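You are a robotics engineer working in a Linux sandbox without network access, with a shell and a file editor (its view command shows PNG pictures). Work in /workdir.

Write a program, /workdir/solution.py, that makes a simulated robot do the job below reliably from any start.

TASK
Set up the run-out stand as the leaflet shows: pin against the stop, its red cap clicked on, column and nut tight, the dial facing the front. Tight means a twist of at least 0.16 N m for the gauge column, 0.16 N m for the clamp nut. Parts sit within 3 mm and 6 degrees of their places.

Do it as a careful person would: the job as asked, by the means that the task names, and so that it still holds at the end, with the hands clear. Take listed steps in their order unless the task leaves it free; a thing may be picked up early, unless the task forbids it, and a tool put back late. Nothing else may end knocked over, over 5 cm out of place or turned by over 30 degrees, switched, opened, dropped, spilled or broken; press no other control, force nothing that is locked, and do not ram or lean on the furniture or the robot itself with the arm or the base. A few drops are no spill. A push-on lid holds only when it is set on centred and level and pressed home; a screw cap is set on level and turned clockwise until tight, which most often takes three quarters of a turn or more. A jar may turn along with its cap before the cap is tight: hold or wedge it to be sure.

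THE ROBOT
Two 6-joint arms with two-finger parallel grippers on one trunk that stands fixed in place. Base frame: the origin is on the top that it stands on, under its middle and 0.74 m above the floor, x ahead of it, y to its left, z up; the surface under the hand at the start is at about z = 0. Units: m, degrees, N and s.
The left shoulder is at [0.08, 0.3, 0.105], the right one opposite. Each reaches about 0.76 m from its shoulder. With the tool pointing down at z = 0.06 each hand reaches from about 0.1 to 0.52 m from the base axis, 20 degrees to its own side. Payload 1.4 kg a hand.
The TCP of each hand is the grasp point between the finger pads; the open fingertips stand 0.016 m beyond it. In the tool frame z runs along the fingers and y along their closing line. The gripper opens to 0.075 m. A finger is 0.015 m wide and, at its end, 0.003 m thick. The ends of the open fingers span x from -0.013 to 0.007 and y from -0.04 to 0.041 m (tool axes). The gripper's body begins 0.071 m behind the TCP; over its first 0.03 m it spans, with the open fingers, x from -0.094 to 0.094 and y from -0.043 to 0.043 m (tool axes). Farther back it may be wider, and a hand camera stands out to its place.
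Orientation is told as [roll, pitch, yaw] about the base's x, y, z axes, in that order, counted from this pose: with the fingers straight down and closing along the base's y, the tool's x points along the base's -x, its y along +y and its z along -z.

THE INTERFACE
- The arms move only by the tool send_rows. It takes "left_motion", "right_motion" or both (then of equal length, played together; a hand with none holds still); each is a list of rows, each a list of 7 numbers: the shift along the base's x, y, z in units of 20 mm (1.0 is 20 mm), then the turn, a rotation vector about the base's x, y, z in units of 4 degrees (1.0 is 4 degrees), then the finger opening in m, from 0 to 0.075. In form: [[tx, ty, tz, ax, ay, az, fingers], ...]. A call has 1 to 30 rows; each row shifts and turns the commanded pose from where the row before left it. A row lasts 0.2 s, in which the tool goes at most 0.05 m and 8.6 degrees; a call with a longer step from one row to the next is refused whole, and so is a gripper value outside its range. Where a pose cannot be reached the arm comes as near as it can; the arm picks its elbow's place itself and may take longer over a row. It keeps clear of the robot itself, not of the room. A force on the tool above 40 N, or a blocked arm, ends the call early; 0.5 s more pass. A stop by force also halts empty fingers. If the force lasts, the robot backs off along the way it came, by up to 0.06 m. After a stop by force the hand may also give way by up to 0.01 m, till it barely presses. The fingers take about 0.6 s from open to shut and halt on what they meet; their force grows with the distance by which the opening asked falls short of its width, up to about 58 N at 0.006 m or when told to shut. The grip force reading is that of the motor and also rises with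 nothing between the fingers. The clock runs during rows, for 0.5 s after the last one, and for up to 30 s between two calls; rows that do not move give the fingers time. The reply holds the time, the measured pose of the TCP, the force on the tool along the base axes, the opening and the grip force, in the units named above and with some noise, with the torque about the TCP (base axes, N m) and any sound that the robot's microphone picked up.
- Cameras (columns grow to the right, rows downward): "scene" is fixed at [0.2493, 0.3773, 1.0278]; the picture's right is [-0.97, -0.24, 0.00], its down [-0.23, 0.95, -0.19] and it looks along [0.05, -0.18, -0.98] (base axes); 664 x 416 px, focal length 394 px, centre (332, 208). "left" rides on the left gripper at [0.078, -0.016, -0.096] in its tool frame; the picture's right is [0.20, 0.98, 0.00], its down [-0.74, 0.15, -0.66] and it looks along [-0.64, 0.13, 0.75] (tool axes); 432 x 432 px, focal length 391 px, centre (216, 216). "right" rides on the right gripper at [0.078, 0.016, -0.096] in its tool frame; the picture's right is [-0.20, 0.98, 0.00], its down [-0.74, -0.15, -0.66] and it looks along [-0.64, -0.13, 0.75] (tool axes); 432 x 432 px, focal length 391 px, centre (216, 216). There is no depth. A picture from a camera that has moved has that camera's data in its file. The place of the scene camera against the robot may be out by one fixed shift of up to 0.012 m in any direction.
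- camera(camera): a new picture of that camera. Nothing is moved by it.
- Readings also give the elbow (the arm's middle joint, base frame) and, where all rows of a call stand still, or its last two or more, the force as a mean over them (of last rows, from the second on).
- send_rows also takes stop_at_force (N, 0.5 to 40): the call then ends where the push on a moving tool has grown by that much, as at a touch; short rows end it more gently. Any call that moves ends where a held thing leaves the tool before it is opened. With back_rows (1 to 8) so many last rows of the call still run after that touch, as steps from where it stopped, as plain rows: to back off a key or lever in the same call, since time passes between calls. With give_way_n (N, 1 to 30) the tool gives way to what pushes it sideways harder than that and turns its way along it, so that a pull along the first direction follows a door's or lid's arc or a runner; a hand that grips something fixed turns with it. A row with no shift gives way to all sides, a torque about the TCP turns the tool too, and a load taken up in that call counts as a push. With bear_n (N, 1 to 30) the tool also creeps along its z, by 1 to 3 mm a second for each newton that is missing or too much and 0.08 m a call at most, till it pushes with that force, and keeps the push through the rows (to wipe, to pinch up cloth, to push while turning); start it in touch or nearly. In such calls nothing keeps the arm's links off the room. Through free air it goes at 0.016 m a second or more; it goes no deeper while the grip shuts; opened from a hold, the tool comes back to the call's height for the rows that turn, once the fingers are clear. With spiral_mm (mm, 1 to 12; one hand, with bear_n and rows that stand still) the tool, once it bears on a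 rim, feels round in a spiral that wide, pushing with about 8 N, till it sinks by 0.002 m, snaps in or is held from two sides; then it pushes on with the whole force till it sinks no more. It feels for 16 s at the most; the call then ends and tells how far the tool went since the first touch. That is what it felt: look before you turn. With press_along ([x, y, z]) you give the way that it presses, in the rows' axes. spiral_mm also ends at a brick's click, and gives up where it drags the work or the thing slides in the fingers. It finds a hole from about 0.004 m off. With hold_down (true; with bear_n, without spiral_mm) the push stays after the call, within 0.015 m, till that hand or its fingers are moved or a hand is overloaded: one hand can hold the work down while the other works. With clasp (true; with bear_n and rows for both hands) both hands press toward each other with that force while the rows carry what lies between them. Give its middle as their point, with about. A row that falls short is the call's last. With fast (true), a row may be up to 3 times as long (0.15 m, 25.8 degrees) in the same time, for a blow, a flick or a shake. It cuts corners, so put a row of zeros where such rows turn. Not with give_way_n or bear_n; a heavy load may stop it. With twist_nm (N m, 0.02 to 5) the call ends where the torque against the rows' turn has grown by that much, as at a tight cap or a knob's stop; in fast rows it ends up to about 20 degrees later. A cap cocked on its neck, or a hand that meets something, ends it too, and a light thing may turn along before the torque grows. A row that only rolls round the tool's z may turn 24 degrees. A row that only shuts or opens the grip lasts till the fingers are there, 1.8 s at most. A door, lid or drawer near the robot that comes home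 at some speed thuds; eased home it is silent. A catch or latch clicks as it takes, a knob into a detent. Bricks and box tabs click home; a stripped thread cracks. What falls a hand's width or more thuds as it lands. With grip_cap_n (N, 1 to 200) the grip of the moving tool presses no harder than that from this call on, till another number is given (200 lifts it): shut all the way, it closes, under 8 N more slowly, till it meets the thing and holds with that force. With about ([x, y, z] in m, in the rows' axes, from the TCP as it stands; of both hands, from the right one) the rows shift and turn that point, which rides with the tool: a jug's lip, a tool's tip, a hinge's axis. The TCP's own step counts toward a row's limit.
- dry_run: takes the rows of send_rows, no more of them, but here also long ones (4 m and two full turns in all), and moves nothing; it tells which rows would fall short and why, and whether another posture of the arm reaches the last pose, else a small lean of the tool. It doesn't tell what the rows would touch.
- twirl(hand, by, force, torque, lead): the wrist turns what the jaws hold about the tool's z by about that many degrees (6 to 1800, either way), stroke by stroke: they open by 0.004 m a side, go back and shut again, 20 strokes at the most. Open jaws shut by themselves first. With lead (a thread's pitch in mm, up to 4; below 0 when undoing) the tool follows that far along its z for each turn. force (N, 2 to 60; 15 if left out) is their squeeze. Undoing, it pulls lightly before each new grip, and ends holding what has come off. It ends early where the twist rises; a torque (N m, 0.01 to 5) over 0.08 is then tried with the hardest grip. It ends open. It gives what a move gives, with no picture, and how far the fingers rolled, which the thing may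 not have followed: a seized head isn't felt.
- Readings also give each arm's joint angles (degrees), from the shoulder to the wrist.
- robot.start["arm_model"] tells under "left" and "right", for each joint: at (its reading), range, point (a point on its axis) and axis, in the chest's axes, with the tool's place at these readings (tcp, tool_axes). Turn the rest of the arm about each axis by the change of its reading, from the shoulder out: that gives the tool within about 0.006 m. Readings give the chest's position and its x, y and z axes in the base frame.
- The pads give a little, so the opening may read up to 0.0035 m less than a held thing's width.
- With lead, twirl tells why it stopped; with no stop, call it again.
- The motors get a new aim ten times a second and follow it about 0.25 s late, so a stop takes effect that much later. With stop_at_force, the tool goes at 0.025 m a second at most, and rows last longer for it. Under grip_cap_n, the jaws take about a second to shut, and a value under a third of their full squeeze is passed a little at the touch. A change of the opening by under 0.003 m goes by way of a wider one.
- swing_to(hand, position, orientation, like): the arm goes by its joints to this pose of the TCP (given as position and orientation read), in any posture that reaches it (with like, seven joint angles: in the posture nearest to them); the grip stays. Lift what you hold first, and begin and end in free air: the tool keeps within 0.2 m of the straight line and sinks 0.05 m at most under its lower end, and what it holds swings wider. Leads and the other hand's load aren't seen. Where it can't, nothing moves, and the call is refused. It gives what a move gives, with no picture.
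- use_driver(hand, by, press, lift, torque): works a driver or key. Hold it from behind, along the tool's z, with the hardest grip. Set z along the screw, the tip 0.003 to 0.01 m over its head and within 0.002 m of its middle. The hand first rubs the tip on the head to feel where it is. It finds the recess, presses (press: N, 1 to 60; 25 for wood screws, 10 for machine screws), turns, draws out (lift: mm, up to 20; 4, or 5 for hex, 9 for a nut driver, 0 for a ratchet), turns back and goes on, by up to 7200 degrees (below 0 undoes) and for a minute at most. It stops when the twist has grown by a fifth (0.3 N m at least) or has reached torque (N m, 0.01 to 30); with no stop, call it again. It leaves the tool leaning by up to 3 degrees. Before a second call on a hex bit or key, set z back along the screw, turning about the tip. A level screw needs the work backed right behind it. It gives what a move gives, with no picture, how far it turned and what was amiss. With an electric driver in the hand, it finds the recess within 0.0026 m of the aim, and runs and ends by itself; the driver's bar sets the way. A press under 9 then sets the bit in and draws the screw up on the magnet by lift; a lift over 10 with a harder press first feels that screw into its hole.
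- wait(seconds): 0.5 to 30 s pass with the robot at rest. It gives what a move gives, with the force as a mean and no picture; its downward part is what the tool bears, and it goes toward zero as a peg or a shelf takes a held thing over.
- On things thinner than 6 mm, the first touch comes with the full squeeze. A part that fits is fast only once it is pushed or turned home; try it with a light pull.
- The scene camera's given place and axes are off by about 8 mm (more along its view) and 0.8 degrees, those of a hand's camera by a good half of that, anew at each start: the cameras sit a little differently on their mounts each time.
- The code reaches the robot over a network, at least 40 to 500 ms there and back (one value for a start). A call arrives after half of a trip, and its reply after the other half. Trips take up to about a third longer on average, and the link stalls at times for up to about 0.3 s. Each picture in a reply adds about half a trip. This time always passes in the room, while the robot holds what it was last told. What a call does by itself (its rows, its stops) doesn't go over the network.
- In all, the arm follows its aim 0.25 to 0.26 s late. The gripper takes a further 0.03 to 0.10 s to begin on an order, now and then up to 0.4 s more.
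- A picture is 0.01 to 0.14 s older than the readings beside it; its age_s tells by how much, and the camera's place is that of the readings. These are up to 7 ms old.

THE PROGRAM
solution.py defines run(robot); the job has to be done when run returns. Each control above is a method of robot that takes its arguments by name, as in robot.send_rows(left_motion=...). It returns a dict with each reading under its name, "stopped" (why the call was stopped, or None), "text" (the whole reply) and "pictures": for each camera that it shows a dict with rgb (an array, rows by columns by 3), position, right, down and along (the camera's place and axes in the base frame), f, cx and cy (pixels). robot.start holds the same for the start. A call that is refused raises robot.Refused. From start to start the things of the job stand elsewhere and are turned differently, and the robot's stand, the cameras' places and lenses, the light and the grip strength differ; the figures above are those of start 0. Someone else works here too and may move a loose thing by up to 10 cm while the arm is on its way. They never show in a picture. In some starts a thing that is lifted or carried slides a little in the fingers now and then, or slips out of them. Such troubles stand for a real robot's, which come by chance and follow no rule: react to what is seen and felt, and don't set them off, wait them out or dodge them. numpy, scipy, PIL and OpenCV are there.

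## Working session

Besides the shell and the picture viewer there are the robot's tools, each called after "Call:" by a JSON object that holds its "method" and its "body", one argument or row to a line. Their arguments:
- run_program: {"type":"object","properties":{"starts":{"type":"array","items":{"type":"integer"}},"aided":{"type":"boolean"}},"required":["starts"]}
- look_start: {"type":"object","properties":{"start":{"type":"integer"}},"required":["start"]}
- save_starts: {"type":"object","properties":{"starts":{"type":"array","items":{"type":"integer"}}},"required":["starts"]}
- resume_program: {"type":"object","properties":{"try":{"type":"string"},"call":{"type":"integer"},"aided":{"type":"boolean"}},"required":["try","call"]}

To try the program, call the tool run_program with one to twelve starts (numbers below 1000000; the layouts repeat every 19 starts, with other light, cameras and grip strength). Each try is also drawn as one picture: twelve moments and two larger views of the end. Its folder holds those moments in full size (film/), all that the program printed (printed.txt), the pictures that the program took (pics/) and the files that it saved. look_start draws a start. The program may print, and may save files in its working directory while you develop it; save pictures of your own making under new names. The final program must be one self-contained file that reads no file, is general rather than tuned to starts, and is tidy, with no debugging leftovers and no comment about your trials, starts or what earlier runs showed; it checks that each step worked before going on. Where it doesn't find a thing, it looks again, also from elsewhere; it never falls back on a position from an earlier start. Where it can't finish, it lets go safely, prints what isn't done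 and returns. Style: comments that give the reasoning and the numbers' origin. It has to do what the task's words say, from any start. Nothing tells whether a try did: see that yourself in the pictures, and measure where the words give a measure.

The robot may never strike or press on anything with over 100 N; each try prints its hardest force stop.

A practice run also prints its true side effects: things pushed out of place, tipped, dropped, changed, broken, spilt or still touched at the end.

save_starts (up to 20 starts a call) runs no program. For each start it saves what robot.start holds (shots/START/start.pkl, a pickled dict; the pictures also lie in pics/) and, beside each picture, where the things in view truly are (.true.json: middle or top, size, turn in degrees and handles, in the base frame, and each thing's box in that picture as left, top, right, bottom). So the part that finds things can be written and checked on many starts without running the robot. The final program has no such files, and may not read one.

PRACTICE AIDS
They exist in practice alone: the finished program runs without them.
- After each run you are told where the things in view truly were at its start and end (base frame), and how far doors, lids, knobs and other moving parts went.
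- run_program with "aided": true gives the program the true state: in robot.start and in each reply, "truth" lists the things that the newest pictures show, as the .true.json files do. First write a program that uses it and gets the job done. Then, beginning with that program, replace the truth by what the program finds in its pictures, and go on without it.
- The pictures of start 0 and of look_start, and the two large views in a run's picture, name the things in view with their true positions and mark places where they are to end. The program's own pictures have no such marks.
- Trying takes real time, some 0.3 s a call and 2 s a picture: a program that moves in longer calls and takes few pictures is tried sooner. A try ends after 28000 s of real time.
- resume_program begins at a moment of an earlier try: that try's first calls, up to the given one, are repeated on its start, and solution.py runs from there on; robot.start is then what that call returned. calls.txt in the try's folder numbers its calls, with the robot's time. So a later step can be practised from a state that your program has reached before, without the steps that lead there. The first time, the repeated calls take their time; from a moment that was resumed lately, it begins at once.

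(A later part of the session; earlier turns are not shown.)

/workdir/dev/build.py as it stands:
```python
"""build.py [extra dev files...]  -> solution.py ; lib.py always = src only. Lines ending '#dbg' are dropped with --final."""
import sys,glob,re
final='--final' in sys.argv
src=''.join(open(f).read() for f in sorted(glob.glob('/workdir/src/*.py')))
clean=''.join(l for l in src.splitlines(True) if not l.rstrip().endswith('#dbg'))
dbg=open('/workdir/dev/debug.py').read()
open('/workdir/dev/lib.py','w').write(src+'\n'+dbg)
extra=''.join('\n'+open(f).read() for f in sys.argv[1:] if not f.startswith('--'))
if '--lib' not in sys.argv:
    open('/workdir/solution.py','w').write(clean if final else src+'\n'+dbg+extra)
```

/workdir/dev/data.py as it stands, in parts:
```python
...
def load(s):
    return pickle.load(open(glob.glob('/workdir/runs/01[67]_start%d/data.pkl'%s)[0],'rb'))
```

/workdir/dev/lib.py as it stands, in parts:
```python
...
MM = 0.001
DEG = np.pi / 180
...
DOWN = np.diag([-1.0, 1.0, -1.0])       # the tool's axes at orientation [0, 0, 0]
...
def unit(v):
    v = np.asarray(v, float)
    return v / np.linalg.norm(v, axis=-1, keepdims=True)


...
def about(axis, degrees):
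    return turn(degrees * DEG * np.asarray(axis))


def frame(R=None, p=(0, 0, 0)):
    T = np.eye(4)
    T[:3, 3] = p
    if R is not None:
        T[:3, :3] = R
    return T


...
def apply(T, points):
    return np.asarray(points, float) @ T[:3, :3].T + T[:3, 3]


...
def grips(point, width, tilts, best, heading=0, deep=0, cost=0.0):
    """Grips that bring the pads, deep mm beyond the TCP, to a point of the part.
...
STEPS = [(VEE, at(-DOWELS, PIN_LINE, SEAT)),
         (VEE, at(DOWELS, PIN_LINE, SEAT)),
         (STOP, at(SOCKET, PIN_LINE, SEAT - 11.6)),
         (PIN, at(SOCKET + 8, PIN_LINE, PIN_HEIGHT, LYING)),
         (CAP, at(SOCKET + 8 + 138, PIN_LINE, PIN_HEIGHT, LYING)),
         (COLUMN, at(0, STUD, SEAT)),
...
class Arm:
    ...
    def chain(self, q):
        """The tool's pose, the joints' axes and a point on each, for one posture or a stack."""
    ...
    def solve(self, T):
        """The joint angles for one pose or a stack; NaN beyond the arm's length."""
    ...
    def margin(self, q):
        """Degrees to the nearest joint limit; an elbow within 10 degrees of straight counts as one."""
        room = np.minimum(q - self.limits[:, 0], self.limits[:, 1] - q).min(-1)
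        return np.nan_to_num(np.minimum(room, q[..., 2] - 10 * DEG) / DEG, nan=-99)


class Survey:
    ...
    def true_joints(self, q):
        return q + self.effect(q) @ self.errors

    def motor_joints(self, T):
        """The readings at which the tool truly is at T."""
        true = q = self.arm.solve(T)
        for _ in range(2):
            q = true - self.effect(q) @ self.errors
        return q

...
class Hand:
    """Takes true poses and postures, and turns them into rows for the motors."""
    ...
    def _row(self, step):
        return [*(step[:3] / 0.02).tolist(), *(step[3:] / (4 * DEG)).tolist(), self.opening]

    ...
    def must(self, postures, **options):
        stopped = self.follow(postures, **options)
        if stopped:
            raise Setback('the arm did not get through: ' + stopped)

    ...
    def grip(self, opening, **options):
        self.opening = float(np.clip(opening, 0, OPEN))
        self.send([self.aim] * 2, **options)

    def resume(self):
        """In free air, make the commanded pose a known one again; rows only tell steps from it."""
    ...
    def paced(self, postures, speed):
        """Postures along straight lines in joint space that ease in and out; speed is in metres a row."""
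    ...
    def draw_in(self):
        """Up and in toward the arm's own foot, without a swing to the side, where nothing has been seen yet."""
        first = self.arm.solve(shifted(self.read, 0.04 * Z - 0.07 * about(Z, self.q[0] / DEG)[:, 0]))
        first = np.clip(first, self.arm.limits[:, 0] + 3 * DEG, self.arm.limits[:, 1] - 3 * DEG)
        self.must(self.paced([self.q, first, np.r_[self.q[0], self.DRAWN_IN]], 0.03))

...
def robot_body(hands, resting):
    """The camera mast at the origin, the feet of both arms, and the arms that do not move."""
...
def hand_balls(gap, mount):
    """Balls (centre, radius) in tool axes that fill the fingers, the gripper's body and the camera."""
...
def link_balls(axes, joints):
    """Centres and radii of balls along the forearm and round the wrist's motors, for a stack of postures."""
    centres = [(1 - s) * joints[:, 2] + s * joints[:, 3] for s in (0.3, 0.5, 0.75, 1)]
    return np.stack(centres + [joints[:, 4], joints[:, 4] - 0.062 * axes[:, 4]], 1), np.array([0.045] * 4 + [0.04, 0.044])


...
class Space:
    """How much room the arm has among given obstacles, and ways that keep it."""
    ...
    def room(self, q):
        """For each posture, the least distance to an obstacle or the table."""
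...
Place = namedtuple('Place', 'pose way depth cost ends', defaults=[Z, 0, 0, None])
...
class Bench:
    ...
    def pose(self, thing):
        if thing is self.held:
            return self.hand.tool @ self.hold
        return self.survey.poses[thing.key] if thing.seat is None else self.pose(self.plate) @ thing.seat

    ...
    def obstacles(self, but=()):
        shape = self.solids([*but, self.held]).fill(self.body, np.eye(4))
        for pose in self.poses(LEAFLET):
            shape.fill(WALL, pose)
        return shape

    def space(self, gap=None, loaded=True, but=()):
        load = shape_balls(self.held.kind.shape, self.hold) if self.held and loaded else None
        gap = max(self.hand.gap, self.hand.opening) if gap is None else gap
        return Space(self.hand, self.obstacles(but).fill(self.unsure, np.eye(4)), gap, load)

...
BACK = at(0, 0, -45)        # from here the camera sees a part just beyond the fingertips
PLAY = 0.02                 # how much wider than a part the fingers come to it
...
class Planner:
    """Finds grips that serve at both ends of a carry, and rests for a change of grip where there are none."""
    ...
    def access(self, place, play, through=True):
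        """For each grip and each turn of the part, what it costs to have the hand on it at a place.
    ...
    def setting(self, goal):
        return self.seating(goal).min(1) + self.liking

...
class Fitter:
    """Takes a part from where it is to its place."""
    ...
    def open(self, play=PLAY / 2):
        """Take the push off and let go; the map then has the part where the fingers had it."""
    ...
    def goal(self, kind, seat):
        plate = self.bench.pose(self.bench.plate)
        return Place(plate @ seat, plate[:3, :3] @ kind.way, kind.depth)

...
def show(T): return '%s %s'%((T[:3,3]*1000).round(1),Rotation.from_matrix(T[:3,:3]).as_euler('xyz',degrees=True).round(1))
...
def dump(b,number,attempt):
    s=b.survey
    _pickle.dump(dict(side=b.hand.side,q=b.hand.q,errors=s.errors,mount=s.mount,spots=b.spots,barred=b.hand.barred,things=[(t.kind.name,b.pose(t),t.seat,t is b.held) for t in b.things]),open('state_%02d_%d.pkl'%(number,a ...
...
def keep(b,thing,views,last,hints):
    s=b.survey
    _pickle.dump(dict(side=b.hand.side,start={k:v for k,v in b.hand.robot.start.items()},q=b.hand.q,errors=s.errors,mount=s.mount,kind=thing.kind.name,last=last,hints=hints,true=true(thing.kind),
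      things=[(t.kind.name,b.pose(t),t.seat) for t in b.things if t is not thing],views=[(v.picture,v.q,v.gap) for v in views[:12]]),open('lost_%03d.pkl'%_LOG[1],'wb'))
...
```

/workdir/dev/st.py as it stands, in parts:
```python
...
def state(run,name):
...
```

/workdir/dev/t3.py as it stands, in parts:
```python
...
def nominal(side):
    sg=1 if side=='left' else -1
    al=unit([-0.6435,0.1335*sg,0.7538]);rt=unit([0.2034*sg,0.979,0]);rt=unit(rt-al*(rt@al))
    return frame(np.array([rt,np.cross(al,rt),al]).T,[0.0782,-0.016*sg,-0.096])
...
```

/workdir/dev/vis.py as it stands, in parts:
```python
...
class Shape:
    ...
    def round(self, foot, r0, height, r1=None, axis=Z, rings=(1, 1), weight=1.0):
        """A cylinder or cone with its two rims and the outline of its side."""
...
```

View /workdir/tmp/m.png

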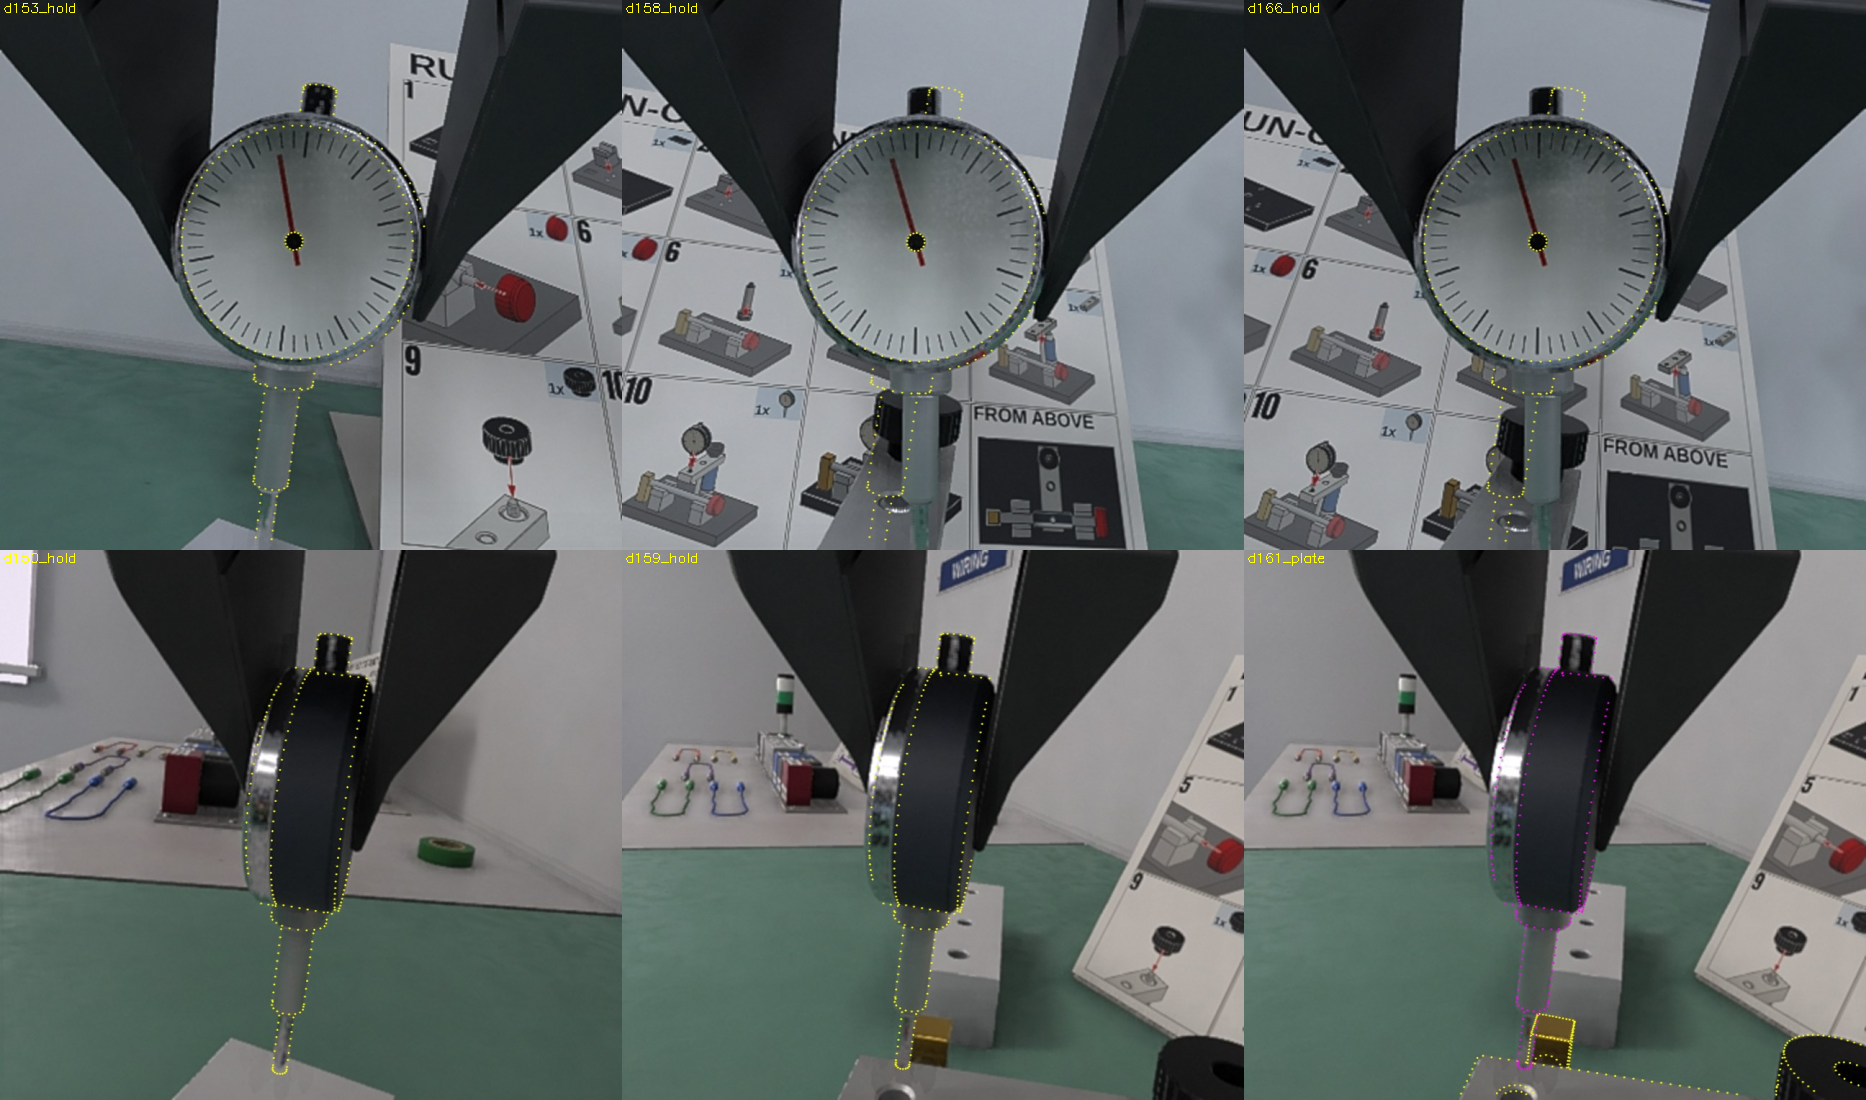

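```bash
cd /workdir && cat dev/st.py; cat src/c_arm.py | sed -n 1,175p
```

```text
from lib import *
import pickle,time,sys,lib
BYNAME={k.name:k for k in (PLATE,HOLDER,LEAFLET,VEE,STOP,PIN,CAP,COLUMN,SLEEVE,ROD,ARM,NUT,DIAL)}
class R: pass
def state(run,name):
    D=pickle.load(open('/workdir/runs/%s/%s.pkl'%(run,name),'rb'));r=R()
    r.start=D.get('start') or pickle.load(open('/workdir/shots/%d/start.pkl'%(int(run.split('start')[1])%19),'rb'))
    hands=[Hand(r,x) for x in('left','right')];h,idle=hands if D['side']=='left' else hands[::-1]
    idle.q=np.r_[idle.q[0],Hand.DRAWN_IN];h.q=D['q'];s=h.survey
    b=Bench(h,robot_body(hands,[idle]));s.errors=D['errors'];s.mount=D['mount'];b.spots=D.get('spots',[])
    for n,pose,seat,*held in D['things']:
        t=b.plate if n==PLATE.name else Thing(BYNAME[n]);b.enter(t,pose,doubt(1,1));t.seat=seat
        if held and held[0]: b.held,b.hold=t,inv(h.tool)@pose
    s.errors=D['errors'];s.mount=D['mount']
    return b,D

# ---------------------------------------------------------------- the arm and its errors

def read_pose(reply, side):
    R = Rotation.from_euler('xyz', reply[side + '_orientation'], degrees=True).as_matrix()
    return frame(R @ DOWN, reply[side + '_position'])


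def camera_pose(picture):
    axes = np.array([picture['right'], picture['down'], picture['along']]).T
    return frame(Rotation.from_matrix(axes).as_matrix(), picture['position'])


class Arm:
    """A turn about z, three hinges about y, then x and z through the wrist point.

    Lengths and limits come from arm_model. Angles count from the arm standing straight up.
    """

    def __init__(self, start, side):
        model, real = start['arm_model'][side], [0, 1, 3, 4, 5, 6]     # the third joint is a blank
        chest = np.array(start['chest position'])
        point, axis = np.array(model['point'])[real] + chest, unit(np.array(model['axis'])[real])
        tool = frame(Rotation.from_matrix(np.array(model['tool_axes']).T).as_matrix(), model['tcp'] + chest)
        wrist = point[5] + axis[5] * (axis[5] @ (point[4] - point[5]))
        self.foot = np.r_[point[0, :2], 0.0]
        self.shoulder = np.array([np.linalg.norm((point[1] - self.foot)[:2]), point[1, 2]])
        self.links = np.linalg.norm(np.diff(np.r_[point[1:4], [wrist]], axis=0), axis=1)
        self.wrist = apply(inv(tool), wrist)
        q = self.solve(tool)
        sign = np.sign((self.chain(q)[1] * axis).sum(1))
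        travel = DEG * (np.array(model['range'])[real] - np.array(model['at'])[real, None])
        self.limits = np.sort(q[:, None] + sign[:, None] * travel, axis=1)

    def chain(self, q):
        """The tool's pose, the joints' axes and a point on each, for one posture or a stack."""
        c, s = np.cos(q)[..., None], np.sin(q)[..., None]
        ahead = c[..., 0, :] * X + s[..., 0, :] * Y
        left = np.cross(Z, ahead)
        points = [self.foot + 0 * ahead, self.foot + self.shoulder[0] * ahead + self.shoulder[1] * Z]
        for i, length in enumerate(self.links):
            pitch = q[..., 1:i + 2].sum(-1)[..., None]
            along = np.sin(pitch) * ahead + np.cos(pitch) * Z
            points.append(points[-1] + length * along)
        x = np.cross(left, along)
        y, z = c[..., 4, :] * left + s[..., 4, :] * along, c[..., 4, :] * along - s[..., 4, :] * left
        T = np.zeros(q.shape[:-1] + (4, 4)) + np.eye(4)
        T[..., :3, :3] = np.stack([c[..., 5, :] * x + s[..., 5, :] * y, c[..., 5, :] * y - s[..., 5, :] * x, z], -1)
        T[..., :3, 3] = points[-1] - T[..., :3, :3] @ self.wrist
        return T, np.stack([Z + 0 * z, left, left, left, x, z], -2), np.stack(points + points[-1:], -2)

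    def solve(self, T):
        """The joint angles for one pose or a stack; NaN beyond the arm's length."""
        R = T[..., :3, :3]
        w = T[..., :3, 3] + R @ self.wrist - self.foot
        heading = np.arctan2(w[..., 1], w[..., 0])
        c, s = np.cos(heading)[..., None], np.sin(heading)[..., None]
        ahead, left = c * R[..., 0, :] + s * R[..., 1, :], c * R[..., 1, :] - s * R[..., 0, :]
        pitch = np.arctan2(ahead[..., 2], R[..., 2, 2]) % (2 * np.pi)
        a, b, drop = self.links
        r = np.hypot(w[..., 0], w[..., 1]) - self.shoulder[0] - drop * np.sin(pitch)
        z = w[..., 2] - self.shoulder[1] - drop * np.cos(pitch)
        with np.errstate(invalid='ignore'):
            elbow = np.arccos((r * r + z * z - a * a - b * b) / (2 * a * b))
        lift = np.arctan2(r, z) - np.arctan2(b * np.sin(elbow), a + b * np.cos(elbow))
        side, roll = -np.arcsin(np.clip(left[..., 2], -1, 1)), np.arctan2(left[..., 0], left[..., 1])
        return np.stack([heading, lift, elbow, pitch - lift - elbow, side, roll], -1)

    def margin(self, q):
        """Degrees to the nearest joint limit; an elbow within 10 degrees of straight counts as one."""
        room = np.minimum(q - self.limits[:, 0], self.limits[:, 1] - q).min(-1)
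        return np.nan_to_num(np.minimum(room, q[..., 2] - 10 * DEG) / DEG, nan=-99)


class Survey:
    """Least squares over all sightings, for the arm's errors and the things' places together.

    The errors are an offset of each joint, a sag of the three hinges that grows with the
    lever of what hangs on them, and the camera's seat on the hand.
    """
    PLAY = 0.12 * DEG       # what stays unexplained in each joint from one posture to the next
    USUAL = DEG * np.array([0, 0, 0, 0, 0, 0, 0.45, 1.5, 1.5])
    # An offset of the first joint would only turn the whole map, so it is held at zero.
    SPREAD = DEG * np.array([0.01, 0.7, 0.7, 3, 3, 3, 0.5, 0.7, 0.7])

    def __init__(self, arm, mount):
        self.arm, self.mount = arm, mount
        self.errors = self.USUAL.copy()
        self.mount_prior = (mount, doubt(4, 0.4))
        self.poses, self.priors, self.sightings = {}, {}, []
        self.adjust(1)

    @staticmethod
    def effect(q):
        """How the nine error terms enter the six joints."""
        reach = np.sin(np.cumsum(q[..., 1:4], -1)) * [1.0, 0.63, 0.3]      # each link's share of the load
        lever = np.cumsum(reach[..., ::-1], -1)[..., ::-1] - [1.0, 0.6, 0]   # counted from mid-table
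        E = np.zeros(q.shape + (9,))
        E[..., range(6), range(6)] = 1
        E[..., [1, 2, 3], [6, 7, 8]] = lever
        return E

    def true_joints(self, q):
        return q + self.effect(q) @ self.errors

    def motor_joints(self, T):
        """The readings at which the tool truly is at T."""
        true = q = self.arm.solve(T)
        for _ in range(2):
            q = true - self.effect(q) @ self.errors
        return q

    def tool(self, q):
        return self.arm.chain(self.true_joints(q))[0]

    def camera(self, q):
        return self.tool(q) @ self.mount

    def _linearise(self, q, pose):
        """The pose in the camera's frame, and how it changes with the errors and with play."""
        tool, axes, points = self.arm.chain(self.true_joints(q))
        R, seen = pose[:3, :3], inv(tool @ self.mount) @ pose
        joints = -np.c_[np.cross(axes, pose[:3, 3] - points) @ R, axes @ R].T
        play = joints @ joints.T * self.PLAY ** 2 + doubt(0.2, 0.15)
        return seen, np.c_[joints @ self.effect(q), -carried(seen)], play

    def _columns(self, key):
        return np.r_[:15, 15 + 6 * list(self.poses).index(key) + np.arange(6)]

    def expect(self, q, key):
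        """Where the camera should see a thing, with the covariance of that."""
        seen, J, play = self._linearise(q, self.poses[key])
        J, columns = np.c_[J, np.eye(6)], self._columns(key)
        return seen, J @ self.covariance[np.ix_(columns, columns)] @ J.T + play

    def view_doubt(self, q, pose):
        """The covariance that the arm's errors alone give to the sight of a pose."""
        _, J, play = self._linearise(q, pose)
        return J @ self.covariance[:15, :15] @ J.T + play

    def place(self, key, pose, covariance):
        self.poses[key], self.priors[key] = pose, (pose, covariance)
        self.adjust(1)

    def add(self, key, q, match):
        soften = np.linalg.inv(np.eye(6) + match.H @ self._linearise(q, self.poses[key])[2])
        self.sightings.append((key, q, match.pose, soften @ match.H, soften @ match.b))
        self.adjust(2)

    def adjust(self, rounds):
        size = 15 + 6 * len(self.poses)
        for _ in range(rounds):
            A, g = np.zeros((size, size)), np.zeros(size)
            A[:9, :9], g[:9] = np.diag(self.SPREAD ** -2), (self.USUAL - self.errors) / self.SPREAD ** 2
            bodies = [(self.mount, self.mount_prior)] + [(self.poses[k], self.priors[k]) for k in self.poses]
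            for i, (now, (mean, covariance)) in enumerate(bodies):
                block = slice(9 + 6 * i, 15 + 6 * i)
                A[block, block] = np.linalg.inv(covariance)
                g[block] = A[block, block] @ offset(now, mean)
            for key, q, seen, H, b in self.sightings:
                expected, J, _ = self._linearise(q, self.poses[key])
                J, columns, miss = np.c_[J, np.eye(6)], self._columns(key), offset(expected, seen)
                trust = 1 / np.sqrt(1 + miss @ H @ miss / 12)       # a wrong match must not drag the rest along
                A[np.ix_(columns, columns)] += trust * J.T @ H @ J
                g[columns] += trust * J.T @ (b + H @ miss)
            self.covariance = np.linalg.inv(A)
            step = self.covariance @ g
            self.errors = self.errors + step[:9]
            self.mount = nudge(self.mount, step[9:15])
            for key in self.poses:
                self.poses[key] = nudge(self.poses[key], step[self._columns(key)[15:]])
```

```bash
cd /workdir/dev && cat > t22.py <<'EOF'
from st import *
run,name,kn=sys.argv[1:4]
b,D=state(run,name);th=[t for t in b.things if t.kind.name==kn and t.seat is None][0];k=th.kind
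print('limits',(b.hand.arm.limits/DEG).round().T, 'errors',b.survey.errors/DEG)
for t in b.things: print(t.kind.name,show(b.pose(t)), 'r=%.0f'%(1000*np.linalg.norm((b.pose(t)[:3,3]-b.hand.arm.foot)[:2])))
P=Planner(b,th,k.grips);pose=b.pose(th)
seat=[s for kk,s in STEPS if kk is k][0];goal=Fitter(b).goal(k,seat);setting=P.setting(goal)
c=P.access(Place(pose),PLAY).min(1);c0=P.access(Place(pose),PLAY,False).min(1)
for g,cc,cc0,st in zip(k.grips,c,c0,setting):
    T=pose@g.pose
    if T[2,2]>0.1 or abs(T[2,1])>0.75: continue
    q=b.survey.motor_joints(np.array([T,T@BACK]));m=b.hand.arm.margin(q)
    if m[0]>-8: print(show(g.pose),'%.1f %.1f set %.1f'%(cc,cc0,st),(q[0]/DEG).round(),m.round(),(P.space(g.width+PLAY).room(q)/MM).round())
EOF
python t22.py 022_start11 state_08_0 'gauge arm'
```

```text
limits [[-173.  -88.  -12.  -74.  -88. -118.]
 [ 148.  118.  161.  102.   88.  118.]] errors [ 0.    0.32  0.08  2.01  0.96  1.13 -0.17  0.74  0.91]
leaflet [496.8 -16.7  -0.2] [   0.1    0.3 -147. ] r=539
base plate [291.5 203.4   0.8] [  -0.3   -0.2 -110.5] r=251
holder [517.6 377.8  -0.4] [ 0.3 -0.  35.4] r=464
end stop [290.  295.   11.7] [ 0.3  0.2 69.5] r=230
height sleeve [333.4 187.9  39.6] [ -0.2   0.3 -20.5] r=295
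red cap [239.2 158.3  60.2] [ 89.3  75.3 -21.2] r=228
gauge arm [ 70.2 132.4   0.1] [ -0.    0.3 167. ] r=168
vee block [276.1 257.4  23.4] [ 0.3  0.2 69.5] r=220
vee block [244.5 172.9  23.7] [  -0.3   -0.2 -110.5] r=224
gauge column [333.3 187.8  23.2] [ 0.1  0.3 24.5] r=295
clamp nut [179.4  59.5  -0. ] [-0.1 -0.   0. ] r=268
test pin [287.5 287.5  59.8] [ -58.4   89.7 -168.9] r=228
dial gauge [568.5 413.8   5.8] [  -0.7    0.1 -132.5] r=521
guide rod [299.5 200.4  11.7] [ -0.2   0.3 -20.5] r=259
[ 0.   1.  17.9] [-180.  -30.  -90.] inf inf set inf [-94.  21. 104.  82.  -6.   7.] [19.  9.] [-28. -39.]
[ 0.  -0.3 18.5] [-180.  -20.  -90.] inf inf set inf [-93.  11. 110.  76.  -5.   8.] [26. 16.] [-22. -27.]
[ 0.  -1.6 18.9] [-180.  -10.  -90.] inf inf set inf [-92.   1. 117.  69.  -3.  10.] [33. 22.] [-17. -18.]
[ 0. -3. 19.] [-180.    0.  -90.] inf inf set 0.3 [-90.  -9. 124.  63.  -1.  12.] [37. 27.] [-2. -1.]
[-0.  -4.4 18.9] [-180.   10.  -90.] inf inf set 0.6 [-88. -21. 131.  58.   1.  14.] [30. 32.] [-21. -12.]
[-0.  -5.7 18.5] [-180.   20.  -90.] inf inf set 1.0 [-85. -32. 138.  53.   5.  16.] [24. 31.] [-30. -34.]
[-0.  -7.  17.9] [-180.   30.  -90.] inf inf set 1.4 [-80. -45. 144.  50.  10.  19.] [17. 24.] [-35. -46.]
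[-0.  -8.1 17.1] [180.  40. -90.] inf inf set 1.8 [-73. -58. 150.  49.  18.  23.] [11. 19.] [-38. -34.]
[  0.  -21.   17.9] [-180.  -30.  -90.] inf inf set inf [-93.  17. 109.  81.  -6.   8.] [21. 11.] [-28. -23.]
[  0.  -22.3  18.5] [-180.  -20.  -90.] inf inf set inf [-92.   7. 115.  75.  -5.   9.] [27. 16.] [-18. -21.]
[  0.  -23.6  18.9] [-180.  -10.  -90.] inf inf set inf [-90.  -4. 122.  69.  -3.  11.] [33. 21.] [ -5. -11.]
[  0. -25.  19.] [-180.    0.  -90.] inf inf set 1.4 [-88. -15. 128.  64.  -1.  13.] [33. 26.] [-21.  -7.]
[ -0.  -26.4  18.9] [-180.   10.  -90.] inf inf set 1.7 [-86. -27. 134.  60.   2.  16.] [27. 29.] [-39. -25.]
[ -0.  -27.7  18.5] [-180.   20.  -90.] inf inf set 2.1 [-81. -39. 140.  57.   6.  19.] [21. 29.] [-41. -39.]
[ -0.  -29.   17.9] [-180.   30.  -90.] inf inf set 2.5 [-75. -52. 146.  56.  12.  24.] [16. 24.] [-40. -36.]
[ -0.  -30.1  17.1] [180.  40. -90.] inf inf set 2.9 [-64. -65. 151.  58.  23.  31.] [11. 20.] [-38. -20.]
[ 0.  24.  17.9] [-180.  -30.  -90.] inf inf set inf [-94.  26.  97.  85.  -6.   6.] [17.  7.] [-31. -35.]
[ 0.  22.7 18.5] [-180.  -20.  -90.] inf inf set inf [-94.  16. 104.  77.  -4.   8.] [25. 14.] [-27. -36.]
[ 0.  21.4 18.9] [-180.  -10.  -90.] inf inf set inf [-93.   6. 112.  70.  -3.   9.] [32. 21.] [-25. -19.]
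[ 0. 20. 19.] [-180.    0.  -90.] inf inf set 1.3 [-91.  -4. 119.  62.  -1.  11.] [39. 28.] [-15. -15.]
[-0.  18.6 18.9] [-180.   10.  -90.] inf inf set 1.4 [-89. -15. 127.  56.   1.  12.] [34. 34.] [0. 2.]
[-0.  17.3 18.5] [-180.   20.  -90.] inf inf set 1.8 [-87. -26. 135.  49.   4.  14.] [27. 33.] [-12. -20.]
[-0.  16.  17.9] [-180.   30.  -90.] inf inf set 2.2 [-84. -37. 142.  44.   8.  16.] [19. 26.] [-16. -43.]
[-0.  14.9 17.1] [180.  40. -90.] inf inf set 2.6 [-79. -50. 149.  40.  14.  18.] [12. 19.] [-23. -41.]
[  0.  -29.   17.9] [180. -30.  90.] inf inf set inf [ -26.  -63.  155.   77.   28. -106.] [6. 8.] [-36. -49.]
```

```bash
cd /workdir/dev && cat > t23.py <<'EOF'
from st import *
run,name,kn=sys.argv[1:4]
b,D=state(run,name);th=[t for t in b.things if t.kind.name==kn and t.seat is None][0];k=th.kind;pose=b.pose(th)
ob=b.obstacles([th])
for g in k.grips[:24]:
    T=pose@g.pose
    q=b.survey.motor_joints(T)
    if abs(T[2,2])<0.9: continue
    balls=hand_balls(g.width+PLAY,b.survey.mount);P=apply(T,balls[:,:3])
    d=np.array([(P@pl[:,:3].T+pl[:,3]).max(1)-balls[:,3] for pl in ob.solids])
    i,j=np.unravel_index(d.argmin(),d.shape)
    tool,axes,joints=b.hand.arm.chain(b.survey.true_joints(q[None]));C,r=link_balls(axes,joints)
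    d2=np.array([(C[0]@pl[:,:3].T+pl[:,3]).max(1)-r for pl in ob.solids]);i2,j2=np.unravel_index(d2.argmin(),d2.shape)
    print(show(g.pose),'%.0f'%(d.min()/MM),(balls[j]/MM).round(),(P[j]/MM).round(),(ob.corners[i].mean(0)/MM).round(),'| link %.0f'%(d2.min()/MM),j2,(ob.corners[i2].mean(0)/MM).round())
EOF
python t23.py 022_start11 state_08_0 'gauge arm'; cd ..; ls runs/022_start11/film | head -20; ls shots/11 shots/11/pics
```

```text
[ 0.  -0.3 18.5] [-180.  -20.  -90.] -21 [-81. -29. -80.  15.] [19. 38. 66.] [ 0. -0. 90.] | link -22 3 [  0.  -0. 510.]
[ 0.  -1.6 18.9] [-180.  -10.  -90.] -9 [-84. -49. -62.  12.] [ 2. 54. 65.] [ 0. -0. 90.] | link -17 5 [  0.  -0. 510.]
[ 0. -3. 19.] [-180.    0.  -90.] 6 [  90.  -23. -114.   21.] [ 68. 228. 134.] [ 60. 300.  70.] | link -1 5 [  0.  -0. 510.]
[-0.  -4.4 18.9] [-180.   10.  -90.] -11 [  90.  -23. -114.   21.] [ 72. 247. 116.] [ 60. 300.  70.] | link 23 5 [  0.  -0. 510.]
[-0.  -5.7 18.5] [-180.   20.  -90.] -25 [  90.  -23. -114.   21.] [ 76. 264.  95.] [ 60. 300.  70.] | link 56 5 [  0.  -0. 510.]
[  0.  -22.3  18.5] [-180.  -20.  -90.] -6 [-81. -29. -80.  15.] [23. 60. 66.] [ 0. -0. 30.] | link -18 5 [  0.  -0. 510.]
[  0.  -23.6  18.9] [-180.  -10.  -90.] 7 [  90.  -23. -114.   21.] [ 68. 227. 147.] [ 60. 300.  70.] | link -5 5 [  0.  -0. 510.]
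[  0. -25.  19.] [-180.    0.  -90.] -13 [  90.  -23. -114.   21.] [ 73. 250. 134.] [ 60. 300.  70.] | link 14 5 [  0.  -0. 510.]
[ -0.  -26.4  18.9] [-180.   10.  -90.] -29 [  90.  -23. -114.   21.] [ 77. 269. 116.] [ 60. 300.  70.] | link 44 5 [  0.  -0. 510.]
[ -0.  -27.7  18.5] [-180.   20.  -90.] -39 [  90.  -23. -114.   21.] [ 81. 285.  95.] [ 60. 300.  70.] | link 39 4 [ 60. 300.  70.]
[ 0.  22.7 18.5] [-180.  -20.  -90.] -24 [-84. -49. -62.  12.] [-5. 24. 48.] [ 0. -0. 30.] | link -27 3 [  0.  -0. 510.]
[ 0.  21.4 18.9] [-180.  -10.  -90.] -25 [-81. -29. -80.  15.] [16. 27. 84.] [ 0. -0. 90.] | link -20 5 [  0.  -0. 510.]
[ 0. 20. 19.] [-180.    0.  -90.] -13 [-84. -49. -62.  12.] [-1. 42. 81.] [ 0. -0. 90.] | link -16 5 [  0.  -0. 510.]
[-0.  18.6 18.9] [-180.   10.  -90.] 5 [-84. -49. -62.  12.] [ 2. 55. 94.] [ 0. -0. 90.] | link 5 5 [  0.  -0. 510.]
[-0.  17.3 18.5] [-180.   20.  -90.] -6 [  90.  -23. -114.   21.] [ 71. 241.  95.] [ 60. 300.  70.] | link 33 5 [  0.  -0. 510.]
00_0s.png
01_39s.png
02_130s.png
03_200s.png
04_269s.png
05_346s.png
06_465s.png
07_615s.png
08_717s.png
09_775s.png
10_776s.png
11_779s.png
shots/11:
pics
start.pkl

shots/11/pics:
000_left.json
000_left.png
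000_left.true.json
000_right.json
000_right.png
000_right.true.json
000_scene.json
000_scene.png
000_scene.true.json
```

```bash
cd /workdir && python - <<'EOF'
import cv2,glob,numpy as np
ims=[]
for p in ['runs/022_start11/film/09_775s.png','runs/022_start11/film/04_269s.png']:
    im=cv2.imread(p);print(im.shape);ims.append(im)
cv2.imwrite('tmp/m.png',np.hstack(ims))
EOF
ls runs/022_start11 | grep -v '^d[0-9]' | head -40; ls runs/022_start11/pics | wc -l
```

```text
(400, 640, 3)
(400, 640, 3)
calls.txt
film
film.png
log.txt
pics
printed.txt
solution.py
state_00_0.pkl
state_01_0.pkl
state_02_0.pkl
state_03_0.pkl
state_04_0.pkl
state_05_0.pkl
state_06_0.pkl
state_07_0.pkl
state_08_0.pkl
state_08_1.pkl
state_08_2.pkl
state_08_3.pkl
state_08_4.pkl
state_08_5.pkl
state_08_6.pkl
state_08_7.pkl
state_08_8.pkl
state_08_9.pkl
tap.pkl
222
```

View /workdir/runs/022_start11/film.png

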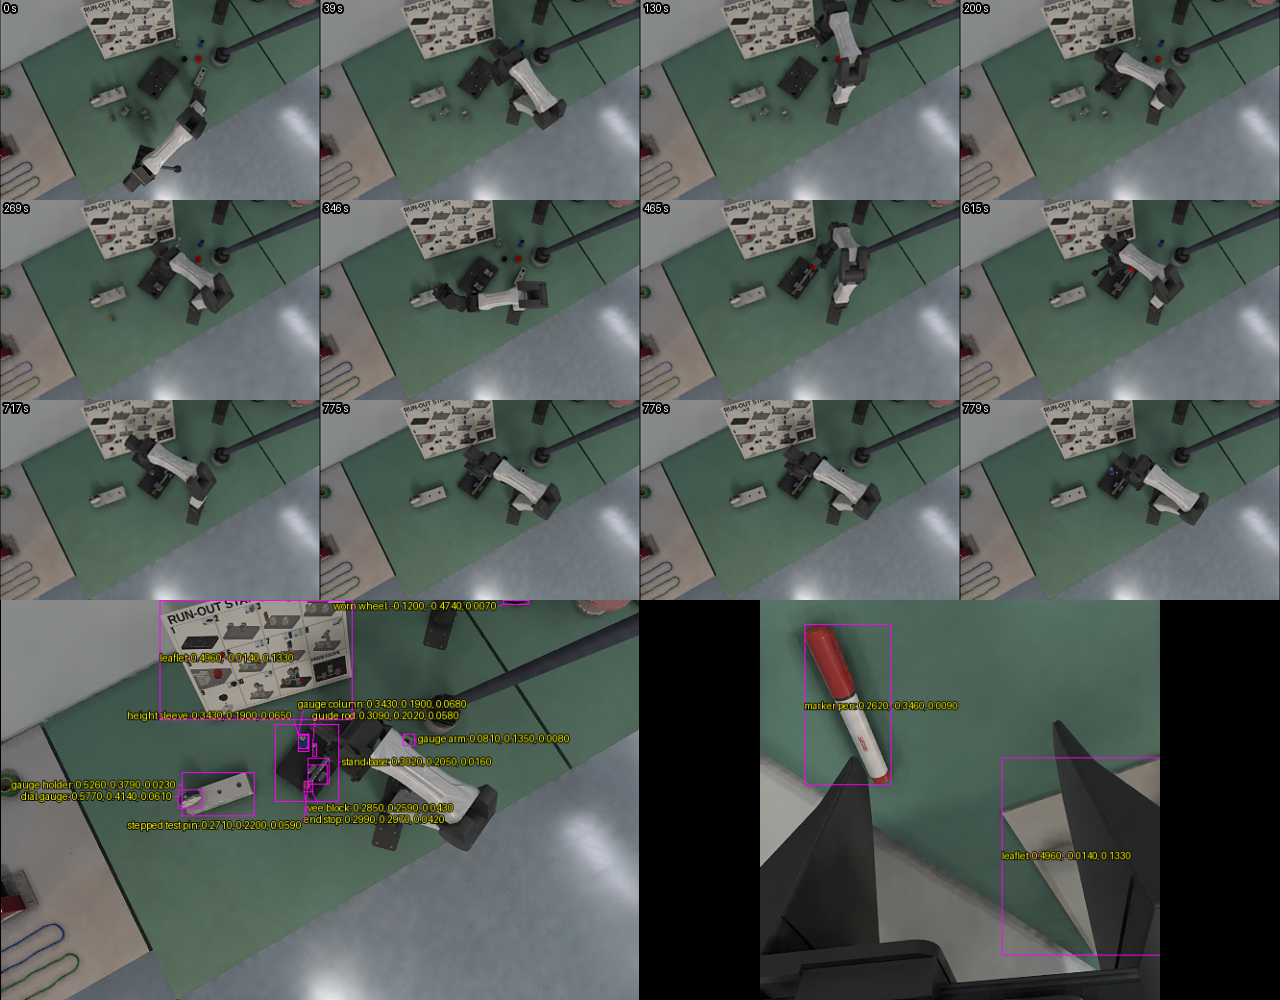

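```bash
cd /workdir && cat > dev/x_keep.py <<'EOF'

def run(robot):
    hands=[Hand(robot,s) for s in('left','right')]
    for h in hands: h.draw_in()
    h=hands[0];rng=np.random.default_rng(1);out=[]
    sp=Space(h,robot_body(hands,[hands[1]]),0.05)
    h.must(h.paced([h.q,np.r_[-55*DEG,Hand.DRAWN_IN]],0.03));h.resume()
    h.opening=0.05;h.grip(0.05)
    while len(out)<700:
        hd=rng.uniform(-115,-45);r=rng.uniform(0.08,0.3)
        R=about(Z,hd)@Rotation.from_euler('ZYX',[rng.uniform(-110,110),rng.uniform(-30,40),rng.uniform(-15,15)],degrees=True).as_matrix()@DOWN
        T=frame(R,h.arm.foot+r*about(Z,hd)[:,0]+rng.uniform(0.02,0.1)*Z);q=h.arm.solve(T)
        if not h.arm.margin(q)>2: continue
        room=sp.room(q[None])[0]
        if not -0.04<room<0.02: continue
        Q=np.linspace(h.q,q,31)[1:];aims=h.arm.chain(Q)[0]
        rows=[h._row(s) for s in map(difference,[h.aim,*aims],aims)]
        try: rep=robot.dry_run(left_motion=rows)
        except robot.Refused as e: print(e);continue
        out.append((Q,rep['text']))
        if len(out)<4: print(room,rep['text'][:700])
    _pickle.dump(out,open('keep.pkl','wb'))
EOF
python dev/build.py dev/x_keep.py
```

```text
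(no output)
```

Call:
{"method": "run_program", "body": {
  "starts": [11],
  "aided": true
}}

```text
start 11: the program ran to its end; ended at 80 s after 704 calls; force stops 0; side effects: none; picture: runs/023_start11/film.png
truly, at the start (base frame, m): stand base middle [0.302, 0.205, 0.016], turned -110.0 degrees; vee block middle [0.314, 0.42, 0.02], turned -139.0 degrees; vee block middle [0.418, 0.432, 0.02], turned -23.0 degrees; end stop middle [0.475, 0.488, 0.031], turned -103.0 degrees; stepped test pin middle [0.476, 0.343, 0.083], turned -145.0 degrees; guide rod middle [0.52, 0.374, 0.065], turned -145.0 degrees; height sleeve middle [0.122, -0.049, 0.025], turned -128.0 degrees; gauge arm middle [0.081, 0.135, 0.008], turned 167.0 degrees; dial gauge middle [0.577, 0.414, 0.061], turned -133.0 degrees; turning cap middle [0.114, 0.038, 0.009], turned -119.0 degrees; gauge column middle [0.246, -0.015, 0.045], turned -120.0 degrees; clamp nut middle [0.19, 0.062, 0.01], turned -116.0 degrees; leaflet middle [0.496, -0.014, 0.133], turned -147.0 degrees; gauge holder middle [0.526, 0.379, 0.023], turned -145.0 degrees
truly, at the end (base frame, m): stand base middle [0.302, 0.205, 0.016], turned -110.0 degrees; vee block middle [0.314, 0.42, 0.02], turned -139.0 degrees; vee block middle [0.418, 0.432, 0.02], turned -23.0 degrees; end stop middle [0.475, 0.488, 0.031], turned -103.0 degrees; stepped test pin middle [0.476, 0.343, 0.083], turned -145.0 degrees; guide rod middle [0.52, 0.374, 0.065], turned -145.0 degrees; height sleeve middle [0.122, -0.049, 0.025], turned -128.0 degrees; gauge arm middle [0.081, 0.135, 0.008], turned 167.0 degrees; dial gauge middle [0.577, 0.414, 0.061], turned -133.0 degrees; gauge column middle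 [0.246, -0.015, 0.045], turned -120.0 degrees; marker pen middle [0.262, -0.346, 0.009], turned -165.0 degrees; worn wheel middle [-0.12, -0.474, 0.007], turned -135.0 degrees; leaflet middle [0.496, -0.014, 0.133], turned -147.0 degrees
-0.0026080642210577418 every row is in reach
-0.027598808504491815 left hand would fall short: row 25, 26, 27, 28, 29, 30 (row 25: the arm would meet the robot's body; short by 0.008 m and 3.0 degrees; no clear posture reaches the last pose from here; it does with the tool turned by [-21.0, 21.0, 6.0] degrees about the base axes)
0.018622478052891744 every row is in reach
```

```bash
cd /workdir/dev && python build.py --lib; cat > t24.py <<'EOF'
from st import *
import re,collections
r=R();r.start=pickle.load(open('/workdir/shots/11/start.pkl','rb'))
hands=[Hand(r,x) for x in('left','right')];h=hands[0]
out=pickle.load(open('/workdir/runs/023_start11/keep.pkl','rb'))
ob=robot_body(hands,[]);balls=hand_balls(0.05,h.nominal)
grp=np.array(['finger' if b[2]>-0.058 else 'camera' if b[0]>0.02 else 'body' for b in balls])
def detail(q):
    tool,axes,joints=h.arm.chain(q[None]);C,rr=link_balls(axes,joints)
    P=np.r_[apply(tool[0],balls[:,:3]),C[0]];rad=np.r_[balls[:,3],rr];g=np.r_[grp,['fore']*4,['wrist','j5']]
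    d=np.array([(P@pl[:,:3].T+pl[:,3]).max(1)-rad for pl in ob.solids])
    upper=unit(joints[0,2]-joints[0,1]);eye=apply(tool[0],h.nominal[:3,3])-joints[0,1];al=np.clip(eye@upper,0,h.arm.links[0])
    res={('upper','camera'):np.linalg.norm(eye-al*upper)-0.065}
    for i in range(len(d)):
        for n in set(g): res[(i,n)]=d[i][g==n].min()
    return res
print([(i,(c.mean(0)/MM).round()) for i,c in enumerate(ob.corners)])
okmin=collections.defaultdict(list);bad=collections.defaultdict(list);why=collections.Counter()
for Q,t in out:
    m=re.search(r'short: row (\d+).*?\(row \d+: ([^;]*)',t)
    n=int(m[1])-1 if m else 30
    if m: why[m[2]]+=1
    if n>0:
        for k,v in detail(Q[n-1]).items(): okmin[k].append(v)
    if m:
        d=detail(Q[n]);k=min(d,key=d.get);bad[k].append(d[k])
print(why)
for k in sorted(okmin,key=str):
    if min(okmin[k])<0.01 or bad[k]: print(k,'ok min',(np.sort(okmin[k])[:6]/MM).round(),'bad n',len(bad[k]),(np.percentile(bad[k],[10,50,90,100])/MM).round() if bad[k] else '')
EOF
python t24.py
```

```text
[(0, array([ 0., -0., 30.])), (1, array([ 0., -0., 90.])), (2, array([  0.,  -0., 510.])), (3, array([ 60., 300.,  11.])), (4, array([ 60., 300.,  70.])), (5, array([  60., -300.,   11.])), (6, array([  60., -300.,   70.]))]
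Counter({"the arm would meet the robot's body": 395})
('upper', 'camera') ok min [-20. -19. -18. -18. -18. -17.] bad n 107 [-18. -10.   8.  26.]
(0, np.str_('body')) ok min [-13. -11.  -9.  -9.  -7.  -7.] bad n 4 [-20. -16. -11. -11.]
(0, np.str_('camera')) ok min [ 1.  2. 18. 24. 25. 28.] bad n 0 
(0, np.str_('finger')) ok min [-10.  -7.  -7.  -5.  -5.  -5.] bad n 5 [-10.  -9.  -6.  -6.]
(0, np.str_('j5')) ok min [ 1.  3. 11. 16. 28. 28.] bad n 0 
(1, np.str_('body')) ok min [-20. -16. -14. -14. -14. -14.] bad n 14 [-24. -19. -13. -10.]
(1, np.str_('camera')) ok min [-12. -10. -10.  -8.  -7.   1.] bad n 3 [-20. -18. -16. -16.]
(1, np.str_('finger')) ok min [-14. -13. -11. -11. -10. -10.] bad n 13 [-16. -14. -10.  -6.]
(1, np.str_('j5')) ok min [-23. -15.  -8.  -7.   1.   5.] bad n 2 [-32. -28. -24. -23.]
(1, np.str_('wrist')) ok min [-4. 24. 28. 29. 30. 33.] bad n 0 
(2, np.str_('body')) ok min [-36. -34. -34. -33. -32. -32.] bad n 37 [-34. -24. -11.  10.]
(2, np.str_('camera')) ok min [-18. -18. -14. -12. -10.  -9.] bad n 2 [-21. -20. -18. -18.]
(2, np.str_('finger')) ok min [-23. -22. -22. -21. -18. -15.] bad n 0 
(2, np.str_('fore')) ok min [-65. -55. -51. -49. -49. -47.] bad n 27 [-55. -40. -22. -16.]
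(2, np.str_('j5')) ok min [-66. -65. -64. -62. -59. -59.] bad n 95 [-57. -44. -13.  28.]
(2, np.str_('wrist')) ok min [-41. -36. -33. -31. -30. -27.] bad n 2 [-41. -35. -28. -27.]
(3, np.str_('body')) ok min [10. 27. 28. 29. 29. 32.] bad n 0 
(3, np.str_('finger')) ok min [-0.  2.  7.  8.  9. 10.] bad n 17 [ 9. 23. 32. 36.]
(4, np.str_('body')) ok min [-2.  3.  3.  4.  5.  5.] bad n 48 [ 3. 12. 23. 31.]
(4, np.str_('camera')) ok min [-11.  -4.  -2.  -2.  -1.  -1.] bad n 8 [-5.  2. 18. 21.]
(4, np.str_('finger')) ok min [ 6.  6.  9. 11. 11. 11.] bad n 11 [ 8. 12. 18. 31.]
```

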